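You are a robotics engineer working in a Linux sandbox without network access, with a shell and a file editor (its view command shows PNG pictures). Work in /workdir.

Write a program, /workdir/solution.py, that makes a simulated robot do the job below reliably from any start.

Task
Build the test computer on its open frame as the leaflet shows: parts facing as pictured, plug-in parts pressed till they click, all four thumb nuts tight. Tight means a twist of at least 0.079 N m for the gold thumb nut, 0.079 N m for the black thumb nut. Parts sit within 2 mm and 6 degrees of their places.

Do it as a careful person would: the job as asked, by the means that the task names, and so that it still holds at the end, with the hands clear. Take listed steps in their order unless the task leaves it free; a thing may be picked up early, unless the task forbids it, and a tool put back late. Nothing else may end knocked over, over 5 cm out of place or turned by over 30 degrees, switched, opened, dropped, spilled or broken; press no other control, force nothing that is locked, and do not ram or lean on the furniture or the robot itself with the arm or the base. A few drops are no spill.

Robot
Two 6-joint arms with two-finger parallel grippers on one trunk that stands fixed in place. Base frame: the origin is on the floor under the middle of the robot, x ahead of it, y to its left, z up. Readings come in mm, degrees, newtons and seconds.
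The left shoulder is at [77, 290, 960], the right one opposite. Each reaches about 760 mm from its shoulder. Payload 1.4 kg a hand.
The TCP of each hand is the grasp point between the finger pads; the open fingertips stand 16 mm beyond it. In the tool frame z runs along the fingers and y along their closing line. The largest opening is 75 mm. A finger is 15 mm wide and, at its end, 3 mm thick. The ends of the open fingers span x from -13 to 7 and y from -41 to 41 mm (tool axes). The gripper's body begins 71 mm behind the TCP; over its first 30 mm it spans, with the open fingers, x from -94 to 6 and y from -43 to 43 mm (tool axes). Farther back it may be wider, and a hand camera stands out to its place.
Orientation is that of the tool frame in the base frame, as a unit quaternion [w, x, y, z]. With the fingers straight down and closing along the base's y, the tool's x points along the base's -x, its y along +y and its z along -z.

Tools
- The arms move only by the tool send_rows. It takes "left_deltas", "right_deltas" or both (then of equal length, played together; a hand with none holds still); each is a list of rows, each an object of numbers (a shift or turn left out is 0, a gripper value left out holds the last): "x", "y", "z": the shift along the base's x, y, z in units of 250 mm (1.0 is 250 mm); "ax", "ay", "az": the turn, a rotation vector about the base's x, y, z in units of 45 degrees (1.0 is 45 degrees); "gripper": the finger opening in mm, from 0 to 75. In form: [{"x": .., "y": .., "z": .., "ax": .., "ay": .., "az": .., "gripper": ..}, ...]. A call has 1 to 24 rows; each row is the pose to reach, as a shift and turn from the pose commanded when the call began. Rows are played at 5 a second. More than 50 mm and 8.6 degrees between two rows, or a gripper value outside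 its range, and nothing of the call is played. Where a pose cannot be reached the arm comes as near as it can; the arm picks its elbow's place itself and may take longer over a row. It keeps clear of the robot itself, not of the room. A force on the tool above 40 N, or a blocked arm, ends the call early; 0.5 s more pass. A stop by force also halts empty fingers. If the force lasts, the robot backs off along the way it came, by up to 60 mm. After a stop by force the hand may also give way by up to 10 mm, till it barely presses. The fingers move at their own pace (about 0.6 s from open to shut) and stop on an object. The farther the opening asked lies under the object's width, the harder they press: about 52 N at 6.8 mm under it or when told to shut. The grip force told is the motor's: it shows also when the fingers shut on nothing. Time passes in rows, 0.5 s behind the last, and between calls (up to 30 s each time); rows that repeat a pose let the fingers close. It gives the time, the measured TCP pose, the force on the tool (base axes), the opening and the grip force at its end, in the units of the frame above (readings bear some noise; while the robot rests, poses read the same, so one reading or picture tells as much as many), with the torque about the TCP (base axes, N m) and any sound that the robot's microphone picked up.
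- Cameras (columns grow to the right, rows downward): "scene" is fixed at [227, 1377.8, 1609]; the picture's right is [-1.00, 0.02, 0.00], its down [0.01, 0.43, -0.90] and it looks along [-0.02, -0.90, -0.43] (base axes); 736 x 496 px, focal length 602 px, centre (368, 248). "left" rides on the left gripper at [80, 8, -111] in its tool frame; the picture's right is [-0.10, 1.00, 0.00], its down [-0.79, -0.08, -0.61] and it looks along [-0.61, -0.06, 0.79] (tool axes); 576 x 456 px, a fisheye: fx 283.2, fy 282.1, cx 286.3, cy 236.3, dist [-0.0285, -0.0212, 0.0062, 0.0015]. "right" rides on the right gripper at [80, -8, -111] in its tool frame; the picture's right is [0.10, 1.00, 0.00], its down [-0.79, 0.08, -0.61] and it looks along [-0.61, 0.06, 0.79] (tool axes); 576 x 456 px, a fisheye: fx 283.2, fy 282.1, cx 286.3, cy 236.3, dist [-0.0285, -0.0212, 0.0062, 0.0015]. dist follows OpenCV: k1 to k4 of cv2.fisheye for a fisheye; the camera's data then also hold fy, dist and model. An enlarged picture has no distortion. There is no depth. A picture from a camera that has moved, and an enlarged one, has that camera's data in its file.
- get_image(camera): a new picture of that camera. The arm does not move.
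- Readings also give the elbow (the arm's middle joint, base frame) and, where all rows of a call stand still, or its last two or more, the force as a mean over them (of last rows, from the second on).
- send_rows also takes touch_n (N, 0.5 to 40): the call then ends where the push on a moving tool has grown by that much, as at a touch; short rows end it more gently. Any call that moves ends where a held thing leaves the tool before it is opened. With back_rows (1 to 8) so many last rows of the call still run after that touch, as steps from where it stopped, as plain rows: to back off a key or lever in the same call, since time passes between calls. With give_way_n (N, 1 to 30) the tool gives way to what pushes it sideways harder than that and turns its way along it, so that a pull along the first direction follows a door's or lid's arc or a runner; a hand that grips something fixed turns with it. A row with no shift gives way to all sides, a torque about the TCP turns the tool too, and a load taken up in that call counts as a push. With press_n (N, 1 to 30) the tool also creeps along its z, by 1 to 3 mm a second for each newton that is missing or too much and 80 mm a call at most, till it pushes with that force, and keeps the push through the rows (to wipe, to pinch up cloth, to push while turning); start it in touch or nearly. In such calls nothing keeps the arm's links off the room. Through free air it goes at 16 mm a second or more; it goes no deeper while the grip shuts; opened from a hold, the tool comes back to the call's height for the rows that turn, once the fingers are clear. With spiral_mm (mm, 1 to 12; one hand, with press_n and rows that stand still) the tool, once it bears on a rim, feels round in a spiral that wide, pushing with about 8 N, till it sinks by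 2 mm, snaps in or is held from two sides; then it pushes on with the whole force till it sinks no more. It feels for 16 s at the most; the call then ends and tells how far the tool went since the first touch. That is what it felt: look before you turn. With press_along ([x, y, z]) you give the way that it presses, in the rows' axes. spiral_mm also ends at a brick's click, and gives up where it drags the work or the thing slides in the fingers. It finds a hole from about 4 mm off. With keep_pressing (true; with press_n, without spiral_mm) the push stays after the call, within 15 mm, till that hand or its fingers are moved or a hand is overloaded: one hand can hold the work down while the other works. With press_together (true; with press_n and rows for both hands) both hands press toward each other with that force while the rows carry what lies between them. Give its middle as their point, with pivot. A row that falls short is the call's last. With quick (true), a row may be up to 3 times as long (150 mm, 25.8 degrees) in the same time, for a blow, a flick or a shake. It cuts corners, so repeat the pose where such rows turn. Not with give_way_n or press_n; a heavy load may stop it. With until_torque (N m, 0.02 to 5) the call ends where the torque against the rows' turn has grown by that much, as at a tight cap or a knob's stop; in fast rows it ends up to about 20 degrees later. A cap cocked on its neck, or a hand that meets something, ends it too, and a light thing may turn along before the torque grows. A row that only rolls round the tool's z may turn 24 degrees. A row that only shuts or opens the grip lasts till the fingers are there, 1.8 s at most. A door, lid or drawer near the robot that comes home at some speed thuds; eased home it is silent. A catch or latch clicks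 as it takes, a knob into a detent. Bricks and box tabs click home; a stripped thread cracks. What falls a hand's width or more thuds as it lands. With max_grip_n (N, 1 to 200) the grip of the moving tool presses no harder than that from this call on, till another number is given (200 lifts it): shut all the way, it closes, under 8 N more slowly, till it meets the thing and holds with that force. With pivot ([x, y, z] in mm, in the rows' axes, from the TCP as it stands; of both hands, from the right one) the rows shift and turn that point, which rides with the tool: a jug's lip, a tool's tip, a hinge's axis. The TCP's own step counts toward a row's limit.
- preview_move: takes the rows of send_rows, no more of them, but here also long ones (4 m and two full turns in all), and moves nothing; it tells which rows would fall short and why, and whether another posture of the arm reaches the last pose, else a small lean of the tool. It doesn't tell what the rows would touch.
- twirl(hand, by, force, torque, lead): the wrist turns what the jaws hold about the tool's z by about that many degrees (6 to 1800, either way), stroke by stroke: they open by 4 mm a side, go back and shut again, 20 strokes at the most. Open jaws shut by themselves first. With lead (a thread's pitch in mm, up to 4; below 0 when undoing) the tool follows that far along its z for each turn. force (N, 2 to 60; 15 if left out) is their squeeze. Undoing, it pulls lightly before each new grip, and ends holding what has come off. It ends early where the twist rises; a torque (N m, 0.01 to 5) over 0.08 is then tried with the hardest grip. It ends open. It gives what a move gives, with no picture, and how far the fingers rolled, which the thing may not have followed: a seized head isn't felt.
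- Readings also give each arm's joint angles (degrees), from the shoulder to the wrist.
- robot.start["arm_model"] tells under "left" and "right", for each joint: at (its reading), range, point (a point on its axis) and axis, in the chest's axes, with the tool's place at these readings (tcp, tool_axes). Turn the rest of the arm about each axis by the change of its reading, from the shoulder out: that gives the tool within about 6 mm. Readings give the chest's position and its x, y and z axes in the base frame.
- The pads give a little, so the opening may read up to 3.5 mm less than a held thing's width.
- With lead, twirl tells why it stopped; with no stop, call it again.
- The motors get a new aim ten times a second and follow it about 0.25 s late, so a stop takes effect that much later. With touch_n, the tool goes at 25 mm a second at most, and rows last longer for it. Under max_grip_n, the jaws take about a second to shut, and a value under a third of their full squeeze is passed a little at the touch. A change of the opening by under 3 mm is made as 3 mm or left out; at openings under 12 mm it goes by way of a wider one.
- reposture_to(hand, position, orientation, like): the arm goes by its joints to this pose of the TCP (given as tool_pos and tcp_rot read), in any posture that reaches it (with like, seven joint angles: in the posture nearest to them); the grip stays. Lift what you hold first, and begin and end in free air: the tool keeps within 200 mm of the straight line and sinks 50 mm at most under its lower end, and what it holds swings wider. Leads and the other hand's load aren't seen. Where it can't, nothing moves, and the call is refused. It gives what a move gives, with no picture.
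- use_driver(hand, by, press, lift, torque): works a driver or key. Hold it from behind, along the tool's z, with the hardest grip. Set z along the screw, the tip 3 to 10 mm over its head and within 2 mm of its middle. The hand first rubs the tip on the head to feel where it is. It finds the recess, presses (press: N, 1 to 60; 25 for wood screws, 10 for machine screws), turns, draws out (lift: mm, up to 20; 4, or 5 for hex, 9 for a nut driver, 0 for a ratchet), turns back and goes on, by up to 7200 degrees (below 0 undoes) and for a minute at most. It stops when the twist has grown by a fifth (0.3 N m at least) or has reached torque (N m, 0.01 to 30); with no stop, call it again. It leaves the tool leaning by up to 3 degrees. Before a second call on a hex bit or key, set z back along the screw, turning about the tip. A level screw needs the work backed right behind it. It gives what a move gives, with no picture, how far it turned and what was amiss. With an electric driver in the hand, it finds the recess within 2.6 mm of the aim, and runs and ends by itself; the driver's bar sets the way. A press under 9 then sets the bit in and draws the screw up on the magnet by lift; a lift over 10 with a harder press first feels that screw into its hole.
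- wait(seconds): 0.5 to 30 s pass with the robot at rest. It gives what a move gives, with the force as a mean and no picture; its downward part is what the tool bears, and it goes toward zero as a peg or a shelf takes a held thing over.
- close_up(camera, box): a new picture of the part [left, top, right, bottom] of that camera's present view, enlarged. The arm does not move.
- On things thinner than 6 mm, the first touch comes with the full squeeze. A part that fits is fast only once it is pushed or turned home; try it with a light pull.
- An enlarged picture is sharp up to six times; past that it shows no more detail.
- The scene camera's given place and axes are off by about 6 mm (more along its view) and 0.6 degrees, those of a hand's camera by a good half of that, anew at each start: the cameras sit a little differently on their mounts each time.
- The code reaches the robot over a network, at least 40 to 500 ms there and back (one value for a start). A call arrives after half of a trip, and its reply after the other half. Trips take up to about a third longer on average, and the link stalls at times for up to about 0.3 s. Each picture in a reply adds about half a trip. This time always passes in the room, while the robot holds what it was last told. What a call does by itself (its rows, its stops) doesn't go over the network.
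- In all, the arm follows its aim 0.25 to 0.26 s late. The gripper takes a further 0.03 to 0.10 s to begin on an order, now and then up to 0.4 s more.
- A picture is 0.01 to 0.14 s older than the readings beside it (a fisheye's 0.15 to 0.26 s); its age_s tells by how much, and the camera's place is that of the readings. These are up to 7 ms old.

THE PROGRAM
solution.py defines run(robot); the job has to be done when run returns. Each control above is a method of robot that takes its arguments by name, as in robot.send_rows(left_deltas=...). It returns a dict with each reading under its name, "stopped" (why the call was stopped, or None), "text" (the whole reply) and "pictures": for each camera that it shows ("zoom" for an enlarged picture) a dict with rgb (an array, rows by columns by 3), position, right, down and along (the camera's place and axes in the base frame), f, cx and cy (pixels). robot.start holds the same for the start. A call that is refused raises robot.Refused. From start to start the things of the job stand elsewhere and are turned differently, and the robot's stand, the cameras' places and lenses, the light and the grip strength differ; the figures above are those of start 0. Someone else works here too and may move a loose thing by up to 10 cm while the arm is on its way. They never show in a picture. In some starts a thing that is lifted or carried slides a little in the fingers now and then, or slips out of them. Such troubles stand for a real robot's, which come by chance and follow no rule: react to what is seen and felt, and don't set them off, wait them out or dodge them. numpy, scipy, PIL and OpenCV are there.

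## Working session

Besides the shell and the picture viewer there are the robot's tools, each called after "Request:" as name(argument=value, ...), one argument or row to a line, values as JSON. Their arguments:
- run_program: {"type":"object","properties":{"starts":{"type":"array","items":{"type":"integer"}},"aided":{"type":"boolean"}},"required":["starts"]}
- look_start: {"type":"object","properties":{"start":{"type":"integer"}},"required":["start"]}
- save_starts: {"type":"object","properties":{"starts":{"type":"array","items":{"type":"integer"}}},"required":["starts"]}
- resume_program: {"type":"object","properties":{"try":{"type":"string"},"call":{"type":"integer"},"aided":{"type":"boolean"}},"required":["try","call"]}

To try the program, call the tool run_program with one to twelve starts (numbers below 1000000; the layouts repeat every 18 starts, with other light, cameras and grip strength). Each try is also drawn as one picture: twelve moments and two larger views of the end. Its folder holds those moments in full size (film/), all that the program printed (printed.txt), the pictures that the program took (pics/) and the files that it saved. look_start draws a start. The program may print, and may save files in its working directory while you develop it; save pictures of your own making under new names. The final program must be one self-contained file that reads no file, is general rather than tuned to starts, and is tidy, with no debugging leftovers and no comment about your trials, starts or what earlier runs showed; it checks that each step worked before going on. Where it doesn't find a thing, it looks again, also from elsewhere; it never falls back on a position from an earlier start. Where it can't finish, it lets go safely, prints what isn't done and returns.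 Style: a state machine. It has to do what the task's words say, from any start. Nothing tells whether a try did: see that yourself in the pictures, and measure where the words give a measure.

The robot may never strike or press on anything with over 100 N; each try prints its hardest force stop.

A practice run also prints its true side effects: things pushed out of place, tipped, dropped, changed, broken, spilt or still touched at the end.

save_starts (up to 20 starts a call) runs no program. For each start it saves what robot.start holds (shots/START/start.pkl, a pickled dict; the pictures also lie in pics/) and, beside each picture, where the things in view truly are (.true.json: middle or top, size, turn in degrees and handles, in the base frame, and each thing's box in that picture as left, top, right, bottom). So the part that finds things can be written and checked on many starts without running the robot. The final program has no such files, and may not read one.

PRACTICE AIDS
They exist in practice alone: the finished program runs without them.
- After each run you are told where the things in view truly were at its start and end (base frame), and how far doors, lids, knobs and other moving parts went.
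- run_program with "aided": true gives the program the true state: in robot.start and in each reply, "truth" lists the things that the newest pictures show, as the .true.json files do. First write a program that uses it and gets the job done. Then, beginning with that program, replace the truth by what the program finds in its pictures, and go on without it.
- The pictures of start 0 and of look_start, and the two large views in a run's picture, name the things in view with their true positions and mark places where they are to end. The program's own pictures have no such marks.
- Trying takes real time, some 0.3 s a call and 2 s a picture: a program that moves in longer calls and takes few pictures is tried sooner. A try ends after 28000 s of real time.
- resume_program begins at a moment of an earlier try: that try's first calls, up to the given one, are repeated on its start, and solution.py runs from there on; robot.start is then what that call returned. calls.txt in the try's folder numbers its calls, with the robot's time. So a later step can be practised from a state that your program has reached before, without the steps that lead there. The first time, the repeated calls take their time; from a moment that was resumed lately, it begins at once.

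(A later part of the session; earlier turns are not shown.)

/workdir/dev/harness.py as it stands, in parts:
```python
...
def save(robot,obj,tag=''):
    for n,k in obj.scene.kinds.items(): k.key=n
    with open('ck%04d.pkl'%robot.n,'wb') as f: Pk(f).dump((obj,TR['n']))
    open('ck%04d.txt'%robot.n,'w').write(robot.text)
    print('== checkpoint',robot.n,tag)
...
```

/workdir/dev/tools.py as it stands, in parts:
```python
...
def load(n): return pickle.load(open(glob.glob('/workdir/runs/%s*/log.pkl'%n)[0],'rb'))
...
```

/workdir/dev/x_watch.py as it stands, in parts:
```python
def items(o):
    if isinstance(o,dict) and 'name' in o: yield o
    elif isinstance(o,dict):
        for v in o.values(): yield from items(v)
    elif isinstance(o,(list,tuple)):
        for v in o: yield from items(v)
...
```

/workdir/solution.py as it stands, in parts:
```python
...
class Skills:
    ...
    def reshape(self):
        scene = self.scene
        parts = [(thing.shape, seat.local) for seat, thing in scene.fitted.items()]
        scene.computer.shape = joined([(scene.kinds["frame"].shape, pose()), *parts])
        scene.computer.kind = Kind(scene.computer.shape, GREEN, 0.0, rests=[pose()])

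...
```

Request:
run_program(
  starts=[181,182,183,184,185,186,187,188,190,195],
)

```text
start 181: the program ran to its end; ended at 1831 s after 831 calls; force stops 2, the hardest at 42 N; side effects: none; picture: runs/072_start181/film.png
truly, at the start (base frame, mm): open test frame middle [545.0, 135.0, 756.0], turned -90.0 degrees; bare mainboard middle [565.0, 395.0, 776.0], turned -90.0 degrees; desktop processor middle [418.0, 459.0, 758.0], turned -86.0 degrees; contact frame middle [418.0, 364.0, 759.0], turned -89.0 degrees; gold thumb nut middle [385.0, 123.0, 747.0], turned 5.0 degrees; black thumb nut middle [358.0, 394.0, 747.0], turned 42.0 degrees; purple memory module middle [399.0, -110.0, 760.0], turned -90.0 degrees; gold thumb nut middle [414.0, 247.0, 747.0], turned 67.0 degrees; black thumb nut middle [711.0, 175.0, 747.0], turned -87.0 degrees; purple memory module middle [440.0, -110.0, 760.0], turned -90.0 degrees; chipset heat sink middle [502.0, 280.0, 749.0], turned 0.0 degrees; start button module middle [404.0, 59.0, 748.0], turned 116.0 degrees; plug-in power module middle [420.0, -226.0, 763.0], turned -90.0 degrees; tower cooler middle [635.0, -135.0, 774.0], turned 156.0 degrees; cooler fan middle [502.0, -80.0, 784.0], turned -90.0 degrees; slim graphics card middle [565.0, -230.0, 783.0], turned -90.0 degrees
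truly, at the end (base frame, mm): open test frame middle [439.0, 152.0, 756.0], turned -94.0 degrees; bare mainboard middle [440.0, 172.0, 777.0], turned -94.0 degrees; contact frame middle [455.0, 158.0, 772.0], turned -94.0 degrees; gold thumb nut middle [357.0, 99.0, 770.0], turned -132.0 degrees; black thumb nut middle [458.0, 201.0, 783.0], turned 18.0 degrees; purple memory module middle [397.0, 175.0, 781.0], turned -94.0 degrees; gold thumb nut middle [368.0, 255.0, 770.0], turned 136.0 degrees; black thumb nut middle [453.0, 117.0, 783.0], turned -60.0 degrees; purple memory module middle [378.0, 176.0, 781.0], turned -94.0 degrees; chipset heat sink middle [431.0, 226.0, 774.0], turned 86.0 degrees; start button module middle [371.0, 57.0, 762.0], turned -94.0 degrees; plug-in power module middle [431.0, 97.0, 784.0], turned -94.0 degrees; tower cooler middle [440.0, 160.0, 824.0], turned -94.0 degrees; cooler fan middle [422.0, 161.0, 840.0], turned -94.0 degrees; slim graphics card middle [462.0, 254.0, 804.0], turned -94.0 degrees; test drive middle [467.0, 49.0, 803.0], turned -93.0 degrees
Trouble in 'tighten_again': the fingers have slipped off the gold nut
Trouble in 'tighten_again': the fingers have slipped off the gold nut
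Not done: the last check of a gold nut, which was tight when it was fitted

start 182: the program ran to its end; ended at 3001 s after 1304 calls; force stops 1, the hardest at 43 N; side effects: none; picture: runs/072_start182/film.png
truly, at the start (base frame, mm): open test frame middle [622.0, 2.0, 756.0], turned -107.0 degrees; bare mainboard middle [615.0, 245.0, 776.0], turned -90.0 degrees; desktop processor middle [465.0, 305.0, 758.0], turned -90.0 degrees; contact frame middle [465.0, 215.0, 759.0], turned -90.0 degrees; gold thumb nut middle [474.0, 399.0, 747.0], turned 77.0 degrees; purple memory module middle [449.0, -260.0, 760.0], turned -90.0 degrees; gold thumb nut middle [433.0, -66.0, 747.0], turned -87.0 degrees; black thumb nut middle [409.0, 111.0, 747.0], turned 18.0 degrees; purple memory module middle [490.0, -260.0, 760.0], turned -90.0 degrees; chipset heat sink middle [461.0, -30.0, 749.0], turned 79.0 degrees; start button module middle [434.0, 31.0, 748.0], turned -67.0 degrees; plug-in power module middle [470.0, -377.0, 763.0], turned -90.0 degrees; tower cooler middle [480.0, -462.0, 767.0], turned -88.0 degrees; cooler fan middle [552.0, -230.0, 784.0], turned -90.0 degrees; slim graphics card middle [615.0, -380.0, 783.0], turned -90.0 degrees; test drive middle [595.0, -323.0, 794.0], turned -90.0 degrees
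truly, at the end (base frame, mm): open test frame middle [473.0, -9.0, 756.0], turned -90.0 degrees; bare mainboard middle [474.0, 10.0, 777.0], turned -90.0 degrees; desktop processor middle [490.0, -1.0, 768.0], turned -90.0 degrees; contact frame middle [490.0, -2.0, 772.0], turned -89.0 degrees; gold thumb nut middle [395.0, 88.0, 770.0], turned 76.0 degrees; black thumb nut middle [490.0, -44.0, 783.0], turned -127.0 degrees; purple memory module middle [430.0, 10.0, 781.0], turned -90.0 degrees; gold thumb nut middle [396.0, -68.0, 770.0], turned -168.0 degrees; black thumb nut middle [490.0, 40.0, 783.0], turned -111.0 degrees; purple memory module middle [411.0, 10.0, 781.0], turned -90.0 degrees; chipset heat sink middle [460.0, 63.0, 774.0], turned -179.0 degrees; start button module middle [412.0, -109.0, 762.0], turned -179.0 degrees; plug-in power module middle [470.0, -65.0, 784.0], turned -90.0 degrees; tower cooler middle [474.0, -2.0, 824.0], turned -90.0 degrees; cooler fan middle [456.0, -2.0, 840.0], turned -90.0 degrees; slim graphics card middle [489.0, 94.0, 804.0], turned -90.0 degrees
Trouble in 'deliver': the left arm was stopped: stopped in row 5 (left hand): the held thing left the tool; the commanded pose is now the measured one
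Trouble in 'deliver': the gold nut does not catch its thread
Trouble in 'deliver': the left arm was stopped: stopped in row 7 (left hand): the held thing left the tool; the commanded pose is now the measured one
Trouble in 'check': the contact frame does not sit right

start 183: the program ran to its end; ended at 2278 s after 1041 calls; force stops 2, the hardest at 45 N; side effects: none; picture: runs/072_start183/film.png
truly, at the start (base frame, mm): open test frame middle [595.0, 135.0, 756.0], turned -90.0 degrees; bare mainboard middle [615.0, 395.0, 776.0], turned -90.0 degrees; desktop processor middle [465.0, 455.0, 758.0], turned -90.0 degrees; contact frame middle [482.0, 361.0, 758.0], turned -87.0 degrees; gold thumb nut middle [419.0, 259.0, 747.0], turned -172.0 degrees; black thumb nut middle [475.0, 539.0, 747.0], turned -17.0 degrees; purple memory module middle [449.0, -110.0, 760.0], turned -90.0 degrees; gold thumb nut middle [407.0, 345.0, 747.0], turned 113.0 degrees; black thumb nut middle [456.0, 192.0, 747.0], turned -5.0 degrees; purple memory module middle [490.0, -110.0, 760.0], turned -90.0 degrees; chipset heat sink middle [456.0, 107.0, 749.0], turned -180.0 degrees; start button module middle [748.0, 275.0, 748.0], turned -97.0 degrees; plug-in power module middle [470.0, -227.0, 763.0], turned -90.0 degrees; tower cooler middle [547.0, -327.0, 767.0], turned 19.0 degrees; cooler fan middle [397.0, -178.0, 754.0], turned 84.0 degrees; slim graphics card middle [615.0, -230.0, 783.0], turned -90.0 degrees
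truly, at the end (base frame, mm): open test frame middle [501.0, 146.0, 756.0], turned -88.0 degrees; bare mainboard middle [501.0, 166.0, 777.0], turned -88.0 degrees; contact frame middle [517.0, 154.0, 772.0], turned -88.0 degrees; gold thumb nut middle [426.0, 85.0, 770.0], turned 147.0 degrees; black thumb nut middle [515.0, 197.0, 783.0], turned -176.0 degrees; purple memory module middle [457.0, 164.0, 781.0], turned -88.0 degrees; gold thumb nut middle [419.0, 241.0, 770.0], turned 75.0 degrees; purple memory module middle [438.0, 164.0, 781.0], turned -88.0 degrees; chipset heat sink middle [486.0, 219.0, 774.0], turned -177.0 degrees; start button module middle [443.0, 44.0, 762.0], turned -88.0 degrees; plug-in power module middle [500.0, 91.0, 784.0], turned -87.0 degrees; tower cooler middle [501.0, 154.0, 824.0], turned -88.0 degrees; cooler fan middle [483.0, 154.0, 840.0], turned -88.0 degrees; slim graphics card middle [513.0, 250.0, 804.0], turned -88.0 degrees; test drive middle [540.0, 46.0, 803.0], turned -87.0 degrees; yellow power lead middle [628.0, -420.0, 743.0]
Trouble in 'drag': the left arm was stopped: stopped in row 12 (left hand): the force on the tool passed its limit at 40 N (the readings are from after the stop); the commanded pose is now the measured one

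start 184: the program ran to its end; ended at 2103 s after 860 calls; force stops 1, the hardest at 42 N; side effects: none; picture: runs/072_start184/film.png
truly, at the start (base frame, mm): open test frame middle [456.0, 22.0, 756.0], turned -89.0 degrees; bare mainboard middle [515.0, 295.0, 776.0], turned -90.0 degrees; desktop processor middle [365.0, 355.0, 758.0], turned -90.0 degrees; contact frame middle [371.0, 266.0, 759.0], turned -92.0 degrees; black thumb nut middle [309.0, 239.0, 747.0], turned 68.0 degrees; purple memory module middle [349.0, -210.0, 760.0], turned -90.0 degrees; gold thumb nut middle [316.0, 162.0, 747.0], turned -166.0 degrees; black thumb nut middle [300.0, -47.0, 747.0], turned -15.0 degrees; purple memory module middle [390.0, -210.0, 760.0], turned -90.0 degrees; chipset heat sink middle [324.0, -89.0, 749.0], turned 57.0 degrees; start button module middle [623.0, 2.0, 748.0], turned 107.0 degrees; plug-in power module middle [370.0, -327.0, 763.0], turned -90.0 degrees; tower cooler middle [547.0, -393.0, 769.0], turned 98.0 degrees; cooler fan middle [335.0, -436.0, 752.0], turned 166.0 degrees; slim graphics card middle [515.0, -330.0, 783.0], turned -90.0 degrees; test drive middle [495.0, -273.0, 794.0], turned -90.0 degrees
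truly, at the end (base frame, mm): open test frame middle [456.0, 22.0, 756.0], turned -89.0 degrees; bare mainboard middle [456.0, 41.0, 777.0], turned -89.0 degrees; desktop processor middle [473.0, 29.0, 768.0], turned -89.0 degrees; contact frame middle [473.0, 30.0, 772.0], turned -89.0 degrees; gold thumb nut middle [379.0, -38.0, 770.0], turned 19.0 degrees; black thumb nut middle [473.0, -12.0, 783.0], turned -39.0 degrees; purple memory module middle [393.0, 40.0, 781.0], turned -89.0 degrees; gold thumb nut middle [376.0, 118.0, 770.0], turned 164.0 degrees; purple memory module middle [412.0, 41.0, 781.0], turned -89.0 degrees; chipset heat sink middle [442.0, 94.0, 774.0], turned 91.0 degrees; start button module middle [395.0, -78.0, 762.0], turned -180.0 degrees; plug-in power module middle [453.0, -34.0, 784.0], turned -89.0 degrees; tower cooler middle [457.0, 29.0, 824.0], turned -89.0 degrees; cooler fan middle [438.0, 29.0, 840.0], turned -90.0 degrees; slim graphics card middle [471.0, 125.0, 804.0], turned -89.0 degrees; test drive middle [493.0, -79.0, 803.0], turned -89.0 degrees
Trouble in 'deliver': the left arm was stopped: stopped in row 7 (left hand): the held thing left the tool; the commanded pose is now the measured one

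start 185: the program ran to its end; ended at 2462 s after 960 calls; force stops 0; side effects: none; picture: runs/072_start185/film.png
truly, at the start (base frame, mm): open test frame middle [621.0, 75.0, 756.0], turned -96.0 degrees; bare mainboard middle [615.0, 345.0, 776.0], turned -90.0 degrees; desktop processor middle [465.0, 405.0, 758.0], turned -90.0 degrees; contact frame middle [465.0, 310.0, 759.0], turned -90.0 degrees; gold thumb nut middle [390.0, -74.0, 747.0], turned -19.0 degrees; black thumb nut middle [449.0, 171.0, 747.0], turned -129.0 degrees; purple memory module middle [449.0, -160.0, 760.0], turned -90.0 degrees; gold thumb nut middle [527.0, 230.0, 747.0], turned 111.0 degrees; black thumb nut middle [429.0, 69.0, 747.0], turned 93.0 degrees; purple memory module middle [490.0, -160.0, 760.0], turned -90.0 degrees; chipset heat sink middle [432.0, 13.0, 749.0], turned 159.0 degrees; start button module middle [522.0, -359.0, 748.0], turned -139.0 degrees; plug-in power module middle [470.0, -277.0, 763.0], turned -90.0 degrees; tower cooler middle [728.0, -193.0, 770.0], turned 167.0 degrees; cooler fan middle [552.0, -130.0, 784.0], turned -90.0 degrees; slim graphics card middle [615.0, -280.0, 783.0], turned -90.0 degrees
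truly, at the end (base frame, mm): open test frame middle [486.0, 112.0, 756.0], turned -89.0 degrees; bare mainboard middle [486.0, 132.0, 777.0], turned -89.0 degrees; contact frame middle [502.0, 120.0, 772.0], turned -89.0 degrees; gold thumb nut middle [410.0, 52.0, 770.0], turned 57.0 degrees; purple memory module middle [442.0, 131.0, 781.0], turned -89.0 degrees; gold thumb nut middle [406.0, 208.0, 770.0], turned 103.0 degrees; purple memory module middle [423.0, 131.0, 781.0], turned -89.0 degrees; chipset heat sink middle [472.0, 185.0, 774.0], turned -178.0 degrees; start button module middle [426.0, 11.0, 762.0], turned 92.0 degrees; plug-in power module middle [483.0, 56.0, 784.0], turned -89.0 degrees; tower cooler middle [486.0, 120.0, 824.0], turned -88.0 degrees; cooler fan middle [468.0, 119.0, 840.0], turned -89.0 degrees; slim graphics card middle [500.0, 216.0, 804.0], turned -89.0 degrees; test drive middle [523.0, 12.0, 803.0], turned -88.0 degrees; yellow power lead middle [628.0, -470.0, 743.0]

start 186: the program ran to its end; ended at 2222 s after 936 calls; force stops 1, the hardest at 45 N; side effects: none; picture: runs/072_start186/film.png
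truly, at the start (base frame, mm): open test frame middle [495.0, 35.0, 756.0], turned -90.0 degrees; bare mainboard middle [515.0, 295.0, 776.0], turned -90.0 degrees; desktop processor middle [360.0, 358.0, 758.0], turned -92.0 degrees; contact frame middle [365.0, 260.0, 759.0], turned -90.0 degrees; gold thumb nut middle [627.0, 28.0, 747.0], turned -25.0 degrees; black thumb nut middle [310.0, -27.0, 747.0], turned -75.0 degrees; purple memory module middle [349.0, -210.0, 760.0], turned -90.0 degrees; gold thumb nut middle [635.0, 197.0, 747.0], turned -111.0 degrees; black thumb nut middle [347.0, 7.0, 747.0], turned -97.0 degrees; purple memory module middle [390.0, -210.0, 760.0], turned -90.0 degrees; chipset heat sink middle [297.0, -230.0, 749.0], turned 53.0 degrees; start button module middle [308.0, -82.0, 748.0], turned 54.0 degrees; plug-in power module middle [370.0, -327.0, 763.0], turned -90.0 degrees; tower cooler middle [612.0, -171.0, 773.0], turned -138.0 degrees; cooler fan middle [534.0, -427.0, 752.0], turned -5.0 degrees; slim graphics card middle [515.0, -330.0, 783.0], turned -90.0 degrees
truly, at the end (base frame, mm): open test frame middle [463.0, 53.0, 756.0], turned -91.0 degrees; bare mainboard middle [464.0, 74.0, 777.0], turned -91.0 degrees; contact frame middle [480.0, 61.0, 772.0], turned -91.0 degrees; gold thumb nut middle [384.0, -3.0, 770.0], turned -25.0 degrees; purple memory module middle [401.0, 75.0, 781.0], turned -91.0 degrees; gold thumb nut middle [388.0, 153.0, 770.0], turned -147.0 degrees; purple memory module middle [420.0, 75.0, 781.0], turned -91.0 degrees; chipset heat sink middle [452.0, 127.0, 774.0], turned 89.0 degrees; start button module middle [399.0, -44.0, 762.0], turned 179.0 degrees; plug-in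 power module middle [458.0, -2.0, 784.0], turned -92.0 degrees; tower cooler middle [464.0, 62.0, 824.0], turned -91.0 degrees; cooler fan middle [446.0, 62.0, 840.0], turned -91.0 degrees; slim graphics card middle [482.0, 157.0, 804.0], turned -91.0 degrees; test drive middle [496.0, -48.0, 803.0], turned -91.0 degrees; yellow power lead middle [528.0, -520.0, 743.0]; yellow power plug middle [621.0, -492.0, 745.0], turned -90.0 degrees
Trouble in 'pick': the black nut is not between the fingers

start 187: the program ran to its end; ended at 2388 s after 946 calls; force stops 1, the hardest at 43 N; side effects: none; picture: runs/072_start187/film.png
truly, at the start (base frame, mm): open test frame middle [629.0, 186.0, 756.0], turned -81.0 degrees; bare mainboard middle [615.0, 445.0, 776.0], turned -90.0 degrees; desktop processor middle [465.0, 501.0, 758.0], turned -89.0 degrees; contact frame middle [474.0, 408.0, 759.0], turned -88.0 degrees; gold thumb nut middle [471.0, 283.0, 747.0], turned 124.0 degrees; black thumb nut middle [484.0, 239.0, 747.0], turned 176.0 degrees; purple memory module middle [449.0, -60.0, 760.0], turned -90.0 degrees; gold thumb nut middle [392.0, 433.0, 747.0], turned -131.0 degrees; black thumb nut middle [440.0, 205.0, 747.0], turned -49.0 degrees; purple memory module middle [490.0, -60.0, 760.0], turned -90.0 degrees; chipset heat sink middle [412.0, 83.0, 749.0], turned 3.0 degrees; start button module middle [414.0, -208.0, 748.0], turned 95.0 degrees; plug-in power module middle [470.0, -176.0, 763.0], turned -90.0 degrees; tower cooler middle [579.0, -35.0, 774.0], turned -103.0 degrees; cooler fan middle [524.0, -262.0, 755.0], turned -127.0 degrees; slim graphics card middle [615.0, -180.0, 783.0], turned -90.0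 degrees
truly, at the end (base frame, mm): open test frame middle [474.0, 200.0, 756.0], turned -90.0 degrees; bare mainboard middle [474.0, 220.0, 777.0], turned -90.0 degrees; contact frame middle [489.0, 208.0, 772.0], turned -90.0 degrees; gold thumb nut middle [396.0, 142.0, 770.0], turned 82.0 degrees; purple memory module middle [430.0, 219.0, 781.0], turned -89.0 degrees; gold thumb nut middle [396.0, 298.0, 770.0], turned 97.0 degrees; purple memory module middle [411.0, 219.0, 781.0], turned -89.0 degrees; start button module middle [413.0, 101.0, 762.0], turned 1.0 degrees; plug-in power module middle [470.0, 144.0, 784.0], turned -90.0 degrees; tower cooler middle [474.0, 208.0, 824.0], turned -90.0 degrees; cooler fan middle [456.0, 208.0, 840.0], turned -90.0 degrees; slim graphics card middle [489.0, 303.0, 804.0], turned -90.0 degrees; test drive middle [510.0, 99.0, 803.0], turned -90.0 degrees; yellow power lead middle [628.0, -370.0, 743.0]
Trouble in 'put_down': the right arm was stopped: stopped in row 9 (right hand): the held thing left the tool; the commanded pose is now the measured one

start 188: the program ran to its end; ended at 2183 s after 945 calls; force stops 0; side effects: none; picture: runs/072_start188/film.png
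truly, at the start (base frame, mm): open test frame middle [586.0, -5.0, 756.0], turned -90.0 degrees; bare mainboard middle [615.0, 245.0, 776.0], turned -90.0 degrees; desktop processor middle [465.0, 305.0, 758.0], turned -90.0 degrees; contact frame middle [465.0, 210.0, 759.0], turned -90.0 degrees; gold thumb nut middle [420.0, 29.0, 747.0], turned -152.0 degrees; black thumb nut middle [435.0, -71.0, 747.0], turned 46.0 degrees; purple memory module middle [449.0, -260.0, 760.0], turned -90.0 degrees; purple memory module middle [490.0, -260.0, 760.0], turned -90.0 degrees; chipset heat sink middle [396.0, -382.0, 749.0], turned 22.0 degrees; start button module middle [425.0, -13.0, 748.0], turned -114.0 degrees; plug-in power module middle [470.0, -376.0, 763.0], turned -90.0 degrees; tower cooler middle [451.0, -472.0, 767.0], turned -77.0 degrees; cooler fan middle [552.0, -230.0, 784.0], turned -90.0 degrees; slim graphics card middle [615.0, -380.0, 783.0], turned -90.0 degrees; test drive middle [595.0, -323.0, 794.0], turned -90.0 degrees
truly, at the end (base frame, mm): open test frame middle [483.0, 3.0, 756.0], turned -88.0 degrees; bare mainboard middle [483.0, 24.0, 777.0], turned -88.0 degrees; contact frame middle [499.0, 12.0, 772.0], turned -88.0 degrees; gold thumb nut middle [402.0, 99.0, 770.0], turned -128.0 degrees; purple memory module middle [439.0, 22.0, 781.0], turned -88.0 degrees; gold thumb nut middle [407.0, -57.0, 770.0], turned 171.0 degrees; black thumb nut middle [501.0, -30.0, 783.0], turned -74.0 degrees; purple memory module middle [420.0, 22.0, 781.0], turned -88.0 degrees; chipset heat sink middle [469.0, 76.0, 774.0], turned -178.0 degrees; start button module middle [424.0, -98.0, 762.0], turned -178.0 degrees; plug-in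 power module middle [482.0, -52.0, 784.0], turned -89.0 degrees; tower cooler middle [483.0, 11.0, 824.0], turned -88.0 degrees; cooler fan middle [465.0, 10.0, 840.0], turned -88.0 degrees; slim graphics card middle [497.0, 107.0, 804.0], turned -88.0 degrees; test drive middle [521.0, -97.0, 803.0], turned -88.0 degrees; yellow power lead middle [628.0, -570.0, 743.0]

start 190: the program ran to its end; ended at 2315 s after 988 calls; force stops 1, the hardest at 45 N; side effects: none; picture: runs/072_start190/film.png
truly, at the start (base frame, mm): open test frame middle [507.0, 146.0, 756.0], turned -88.0 degrees; bare mainboard middle [515.0, 395.0, 776.0], turned -90.0 degrees; desktop processor middle [365.0, 455.0, 758.0], turned -90.0 degrees; contact frame middle [365.0, 360.0, 759.0], turned -90.0 degrees; gold thumb nut middle [434.0, 0.0, 747.0], turned -12.0 degrees; black thumb nut middle [321.0, 263.0, 747.0], turned -99.0 degrees; purple memory module middle [349.0, -110.0, 760.0], turned -90.0 degrees; gold thumb nut middle [364.0, 230.0, 747.0], turned -158.0 degrees; black thumb nut middle [362.0, 23.0, 747.0], turned 85.0 degrees; purple memory module middle [390.0, -110.0, 760.0], turned -90.0 degrees; chipset heat sink middle [312.0, 23.0, 749.0], turned -159.0 degrees; start button module middle [341.0, 128.0, 748.0], turned -52.0 degrees; plug-in power module middle [370.0, -227.0, 763.0], turned -90.0 degrees; tower cooler middle [577.0, -315.0, 767.0], turned 15.0 degrees; cooler fan middle [507.0, -39.0, 784.0], turned -54.0 degrees; slim graphics card middle [515.0, -230.0, 783.0], turned -90.0 degrees
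truly, at the end (base frame, mm): open test frame middle [429.0, 150.0, 756.0], turned -87.0 degrees; bare mainboard middle [428.0, 170.0, 777.0], turned -87.0 degrees; contact frame middle [444.0, 158.0, 772.0], turned -87.0 degrees; gold thumb nut middle [354.0, 88.0, 770.0], turned -48.0 degrees; purple memory module middle [384.0, 167.0, 781.0], turned -86.0 degrees; gold thumb nut middle [345.0, 244.0, 770.0], turned -121.0 degrees; purple memory module middle [365.0, 166.0, 781.0], turned -87.0 degrees; start button module middle [372.0, 48.0, 762.0], turned -177.0 degrees; plug-in power module middle [428.0, 94.0, 784.0], turned -87.0 degrees; tower cooler middle [429.0, 158.0, 824.0], turned -86.0 degrees; cooler fan middle [411.0, 156.0, 840.0], turned -86.0 degrees; slim graphics card middle [439.0, 254.0, 804.0], turned -87.0 degrees; test drive middle [469.0, 52.0, 803.0], turned -87.0 degrees; yellow power lead middle [528.0, -420.0, 743.0]; yellow power plug middle [621.0, -448.0, 745.0], turned -90.0 degrees; yellow power plug middle [621.0, -392.0, 745.0], turned -90.0 degrees
Trouble in 'check': the contact frame does not sit right
Trouble in 'check': the contact frame does not sit right
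Trouble in 'tighten_again': no hand can go round the gold nut
Trouble in 'tighten_again': no hand can go round the gold nut
Not done: the last check of a gold nut, which was tight when it was fitted

start 195: the program ran to its end; ended at 2607 s after 1093 calls; force stops 2, the hardest at 46 N; side effects: none; picture: runs/072_start195/film.png
truly, at the start (base frame, mm): open test frame middle [565.0, 42.0, 756.0], turned -83.0 degrees; bare mainboard middle [565.0, 295.0, 776.0], turned -90.0 degrees; desktop processor middle [415.0, 355.0, 758.0], turned -90.0 degrees; contact frame middle [415.0, 260.0, 759.0], turned -90.0 degrees; gold thumb nut middle [390.0, 88.0, 747.0], turned 122.0 degrees; black thumb nut middle [410.0, 138.0, 747.0], turned 46.0 degrees; purple memory module middle [399.0, -210.0, 760.0], turned -90.0 degrees; gold thumb nut middle [350.0, 191.0, 747.0], turned 159.0 degrees; black thumb nut middle [555.0, -111.0, 747.0], turned -166.0 degrees; purple memory module middle [440.0, -210.0, 760.0], turned -90.0 degrees; chipset heat sink middle [406.0, 24.0, 749.0], turned 64.0 degrees; start button module middle [680.0, -193.0, 748.0], turned 33.0 degrees; plug-in power module middle [420.0, -327.0, 763.0], turned -90.0 degrees; tower cooler middle [599.0, -180.0, 797.0], turned -90.0 degrees; cooler fan middle [791.0, -180.0, 752.0], turned -145.0 degrees; slim graphics card middle [565.0, -330.0, 783.0], turned -90.0 degrees
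truly, at the end (base frame, mm): open test frame middle [412.0, 43.0, 756.0], turned -84.0 degrees; bare mainboard middle [410.0, 63.0, 777.0], turned -83.0 degrees; contact frame middle [427.0, 53.0, 772.0], turned -83.0 degrees; gold thumb nut middle [341.0, -23.0, 770.0], turned 119.0 degrees; purple memory module middle [347.0, 56.0, 781.0], turned -84.0 degrees; black thumb nut middle [432.0, 11.0, 783.0], turned -87.0 degrees; purple memory module middle [366.0, 58.0, 781.0], turned -84.0 degrees; start button module middle [361.0, -62.0, 762.0], turned -83.0 degrees; plug-in power module middle [414.0, -13.0, 784.0], turned -83.0 degrees; tower cooler middle [411.0, 51.0, 824.0], turned -84.0 degrees; cooler fan middle [393.0, 49.0, 840.0], turned -84.0 degrees; slim graphics card middle [416.0, 148.0, 804.0], turned -83.0 degrees; test drive middle [458.0, -53.0, 803.0], turned -83.0 degrees; yellow power lead middle [578.0, -520.0, 743.0]; yellow power plug middle [671.0, -492.0, 745.0], turned -90.0 degrees; yellow power plug middle [671.0, -548.0, 745.0], turned -90.0 degrees
Trouble in 'tighten_again': no hand can go round the gold nut
Trouble in 'tighten_again': no hand can go round the gold nut
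Not done: the last check of a gold nut, which was tight when it was fitted
```

```bash
cd /workdir && md5sum solution.py && ls runs/072_start195/film && cat > /tmp/m.py <<'EOF'
import numpy as np
E={181:dict(b=(440,172,-94),g=[(357,99),(368,255)],k=[(458,201),(453,117)],m=[(397,175),(378,176)],cf=(455,158),hs=(431,226),bt=(371,57),pw=(431,97),co=(440,160),fa=(422,161),ca=(462,254),dr=(467,49)),
182:dict(b=(474,10,-90),g=[(396,-68),(395,88)],k=[(490,40),(490,-44)],m=[(430,10),(411,10)],cf=(490,-2),hs=(460,63),bt=(412,-109),pw=(470,-65),co=(474,-2),fa=(456,-2),ca=(489,94)),
183:dict(b=(501,166,-88),g=[(426,85),(419,241)],k=[(515,197)],m=[(457,164),(438,164)],cf=(517,154),hs=(486,219),bt=(443,44),pw=(500,91),co=(501,154),fa=(483,154),ca=(513,250),dr=(540,46)),
184:dict(b=(456,41,-89),g=[(379,-38),(376,118)],k=[(473,-12)],m=[(412,41),(393,40)],cf=(473,30),hs=(442,94),bt=(395,-78),pw=(453,-34),co=(457,29),fa=(438,29),ca=(471,125),dr=(493,-79)),
185:dict(b=(486,132,-89),g=[(410,52),(406,208)],k=[],m=[(442,131),(423,131)],cf=(502,120),hs=(472,185),bt=(426,11),pw=(483,56),co=(486,120),fa=(468,119),ca=(500,216),dr=(523,12)),
186:dict(b=(464,74,-91),g=[(384,-3),(388,153)],k=[],m=[(420,75),(401,75)],cf=(480,61),hs=(452,127),bt=(399,-44),pw=(458,-2),co=(464,62),fa=(446,62),ca=(482,157),dr=(496,-48)),
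187:dict(b=(474,220,-90),g=[(396,142),(396,298)],k=[],m=[(430,219),(411,219)],cf=(489,208),bt=(413,101),pw=(470,144),co=(474,208),fa=(456,208),ca=(489,303),dr=(510,99)),
188:dict(b=(483,24,-88),g=[(407,-57),(402,99)],k=[(501,-30)],m=[(439,22),(420,22)],cf=(499,12),hs=(469,76),bt=(424,-98),pw=(482,-52),co=(483,11),fa=(465,10),ca=(497,107),dr=(521,-97)),
190:dict(b=(428,170,-87),g=[(354,88),(345,244)],k=[],m=[(384,167),(365,166)],cf=(444,158),bt=(372,48),pw=(428,94),co=(429,158),fa=(411,156),ca=(439,254),dr=(469,52)),
195:dict(b=(410,63,-83.4),g=[(341,-23)],k=[(432,11)],m=[(366,58),(347,56)],cf=(427,53),bt=(361,-62),pw=(414,-13),co=(411,51),fa=(393,49),ca=(416,148),dr=(458,-53))}
N=dict(g=[(-78,-78),(-78,78)],k=[(16,30),(16,-54)],m=[(-44,0),(-63,0)],cf=[(16,-12)],hs=[(-13,53)],bt=[(-62,-119)],pw=[(-4,-76)],co=[(0,-12)],fa=[(-18,-12)],ca=[(15.6,83.6)],dr=[(35,-121)])
for s,e in E.items():
    x,y,a=e.pop('b'); a=np.radians(a+90); R=np.array([[np.cos(a),np.sin(a)],[-np.sin(a),np.cos(a)]]); w={}
    for n,v in e.items():
        for p in np.reshape(v,(-1,2)): w[n]=max(w.get(n,0),min(np.hypot(*(R@(p-(x,y))-q)) for q in N[n]))
    print(s,{k:round(float(v),1) for k,v in w.items()})
EOF
python3 /tmp/m.py; tail -3 runs/072_start181/calls.txt; ls runs/072_start195/pics | sort -n | tail -12
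```

```text
738ec2078dbbc663fc198488f453ecc2  solution.py
00_0s.png
01_49s.png
02_141s.png
03_227s.png
04_360s.png
05_561s.png
06_858s.png
07_1065s.png
08_1321s.png
09_1633s.png
10_2236s.png
11_2607s.png
181 {'g': 0.7, 'k': 0.8, 'm': 0.9, 'cf': 0.9, 'hs': 0.4, 'bt': 1.3, 'pw': 0.6, 'co': 0.8, 'fa': 0.8, 'ca': 0.7, 'dr': 0.5}
182 {'g': 1.0, 'k': 0.0, 'm': 0.0, 'cf': 0.0, 'hs': 1.0, 'bt': 0.0, 'pw': 1.0, 'co': 0.0, 'fa': 0.0, 'ca': 0.7}
183 {'g': 1.3, 'k': 1.0, 'm': 0.5, 'cf': 0.7, 'hs': 0.5, 'bt': 0.9, 'pw': 1.1, 'co': 0.4, 'fa': 0.8, 'ca': 0.7, 'dr': 0.4}
184 {'g': 0.8, 'k': 0.7, 'm': 0.8, 'cf': 1.1, 'hs': 0.2, 'bt': 1.5, 'pw': 1.1, 'co': 0.8, 'fa': 0.4, 'ca': 0.9, 'dr': 0.4}
185 {'g': 0.9, 'm': 0.2, 'cf': 0.3, 'hs': 0.2, 'bt': 0.9, 'pw': 0.3, 'co': 0.2, 'fa': 0.7, 'ca': 0.2, 'dr': 0.4}
186 {'g': 0.8, 'm': 0.2, 'cf': 0.8, 'hs': 0.2, 'bt': 0.9, 'pw': 0.7, 'co': 0.2, 'fa': 0.4, 'ca': 1.0, 'dr': 1.0}
187 {'g': 0.0, 'm': 1.0, 'cf': 1.0, 'bt': 1.0, 'pw': 0.0, 'co': 0.0, 'fa': 0.0, 'ca': 0.8, 'dr': 1.0}
188 {'g': 0.8, 'k': 0.6, 'm': 0.5, 'cf': 0.7, 'hs': 1.0, 'bt': 1.5, 'pw': 0.4, 'co': 1.1, 'fa': 1.4, 'ca': 1.7, 'dr': 1.8}
190 {'g': 1.0, 'm': 0.7, 'cf': 1.0, 'bt': 0.3, 'pw': 0.1, 'co': 0.4, 'fa': 1.1, 'ca': 0.4, 'dr': 1.0}
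195 {'g': 0.7, 'k': 0.2, 'm': 0.5, 'cf': 0.3, 'bt': 1.1, 'pw': 0.8, 'co': 0.4, 'fa': 0.5, 'ca': 0.2, 'dr': 0.7}
829 1825.3 s reposture_to
830 1826.1 s reposture_to
831 1830.6 s send_rows
1118_zoom.json
1118_zoom.png
1122_zoom.json
1122_zoom.png
1123_zoom.json
1123_zoom.png
1127_zoom.json
1127_zoom.png
1144_zoom.json
1144_zoom.png
1150_zoom.json
1150_zoom.png
```

View /workdir/runs/072_start195/film.png

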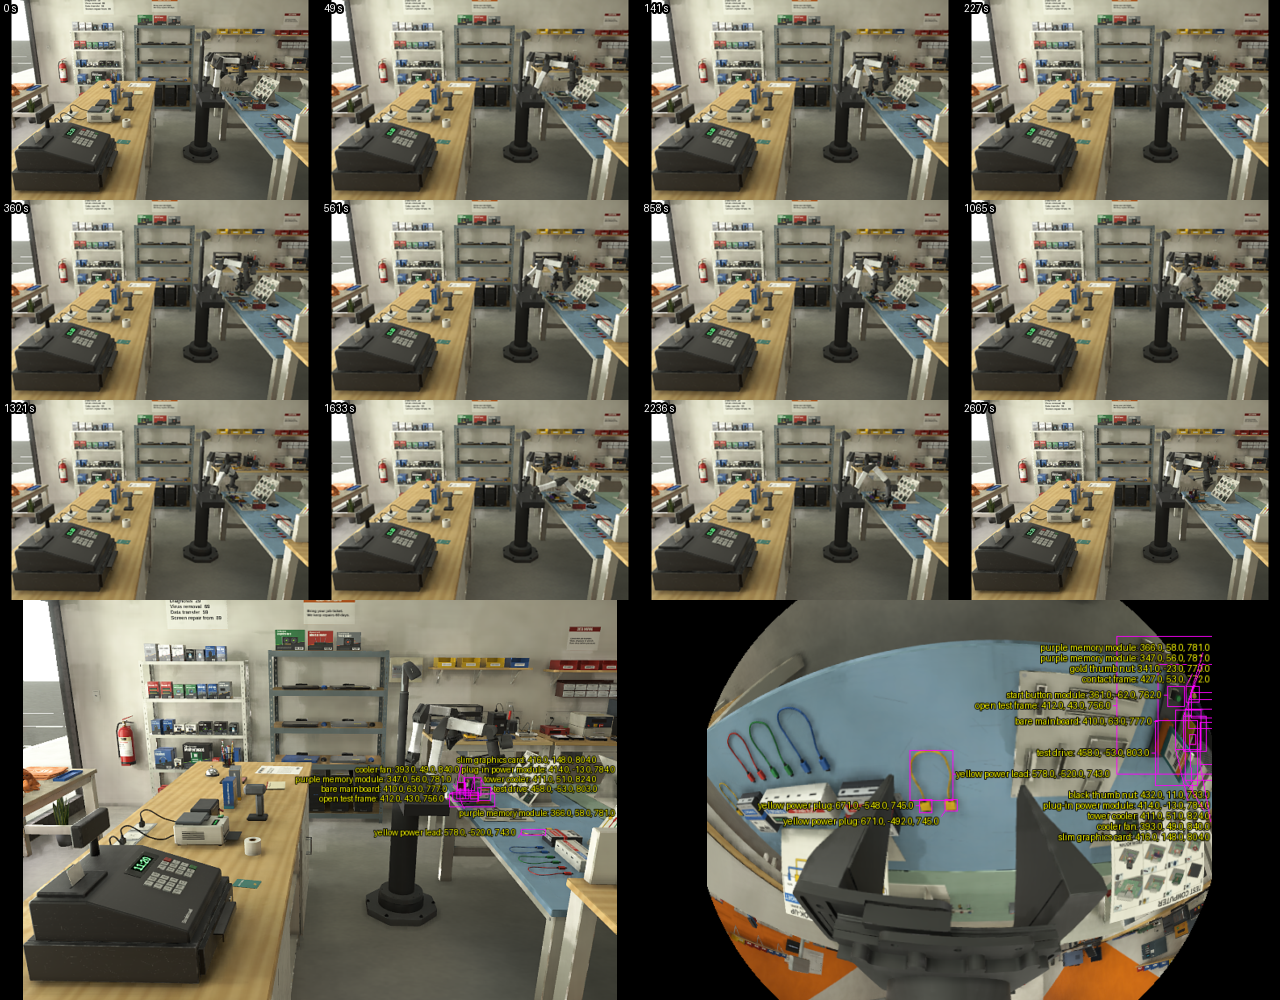

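View /workdir/runs/072_start181/film.png

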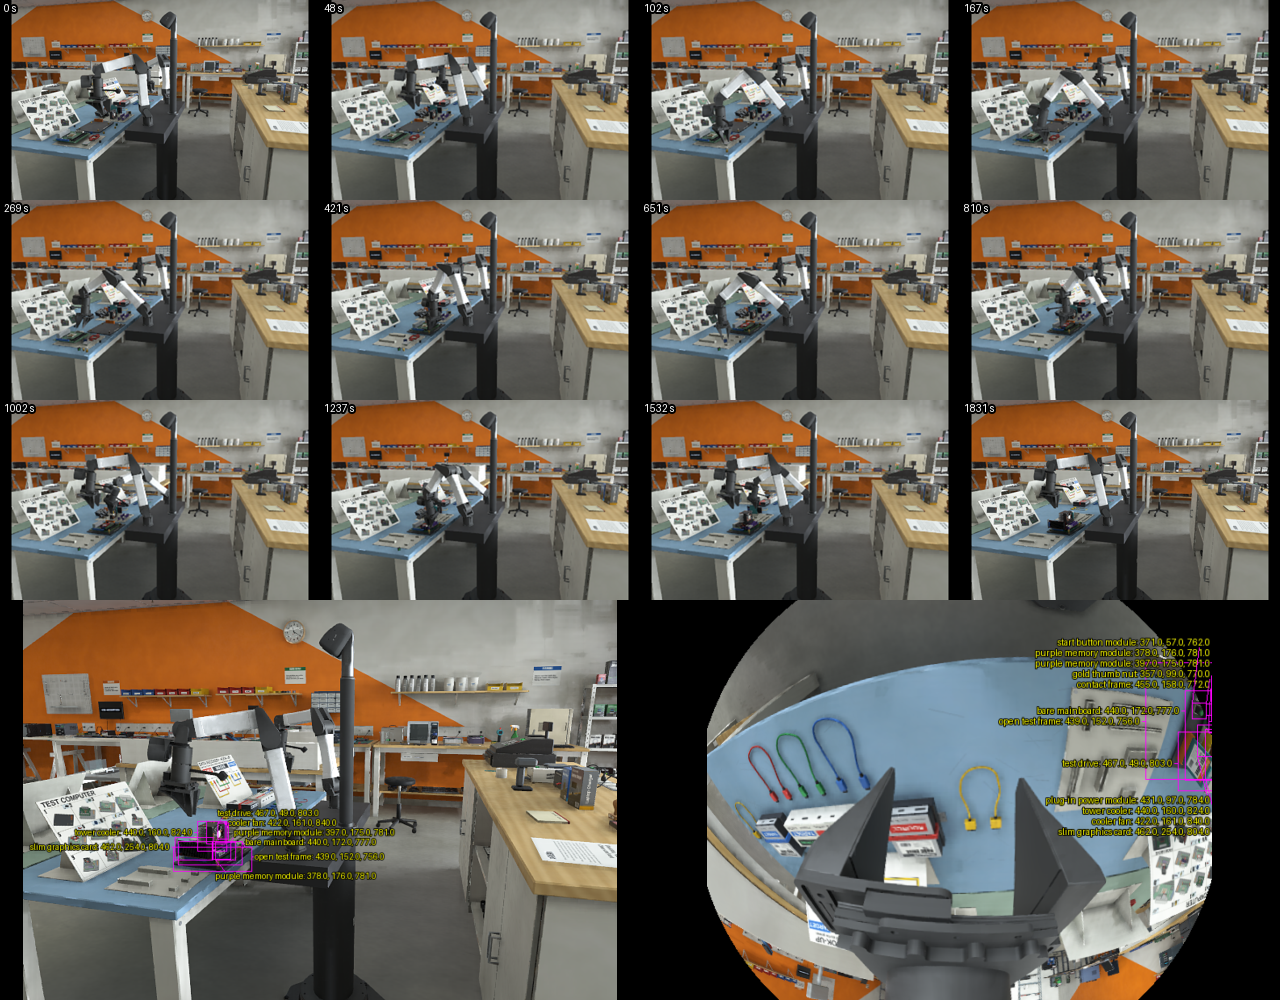

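```bash
cd /workdir && cat > /tmp/v.py <<'EOF'
import glob,os,json,numpy as np
from PIL import Image,ImageDraw
def last(run,pt,n):
    out=[]
    for f in sorted(glob.glob('runs/072_start%d/pics/*.json'%run),key=lambda f:-int(os.path.basename(f).split('_')[0])):
        if 'true' in f: continue
        d=json.load(open(f)); 
        if 'zoom' not in f: continue
        v=np.array(pt)-d['position']; z=v@d['along']; im=Image.open(f[:-4]+'png').convert('RGB')
        u,w=d['cx']+d['f']*(v@d['right'])/z,d['cy']+d['f']*(v@d['down'])/z
        if z>0 and 10<u<im.width-10 and 10<w<im.height-10:
            r=d['f']*38/z; c=im.crop((u-r,w-r,u+r,w+r)).resize((300,300)).rotate(180); ImageDraw.Draw(c).text((3,3),'%d %s'%(run,os.path.basename(f)[:-5]),fill='yellow'); out.append(c)
        if len(out)==n: break
    return out
rows=[last(195,(323.5,131.5,770),4),last(181,(368,255,770),2)+last(181,(357,99,770),2)]
S=Image.new('RGB',(1200,600))
for j,r in enumerate(rows):
    for i,c in enumerate(r): S.paste(c,(300*i,300*j))
S.save('/tmp/nuts072.png')
EOF
python3 /tmp/v.py; cmp solution.py runs/072_start195/solution.py && echo same; grep -n "trace(\|open(\|pickle\|import os" solution.py | head
```

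```text
same
1764:        margin = (8.0 if upset is None else 14.0) + min(1.5 * math.sqrt(np.trace(doubt[:3, :3])), 30.0)
```

View /tmp/nuts072.png

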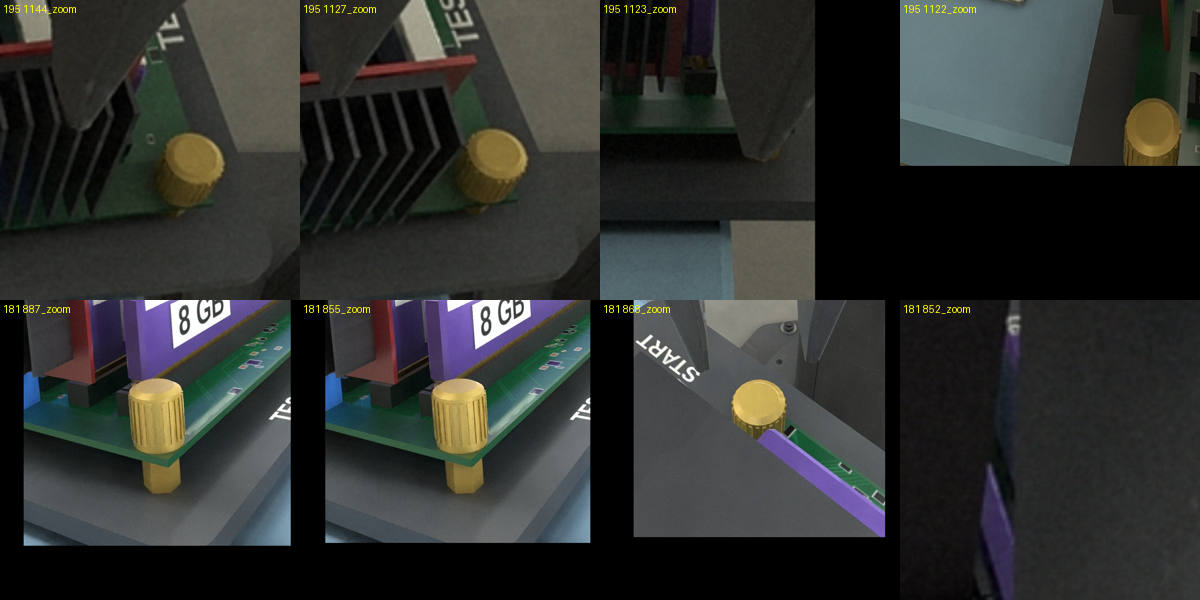

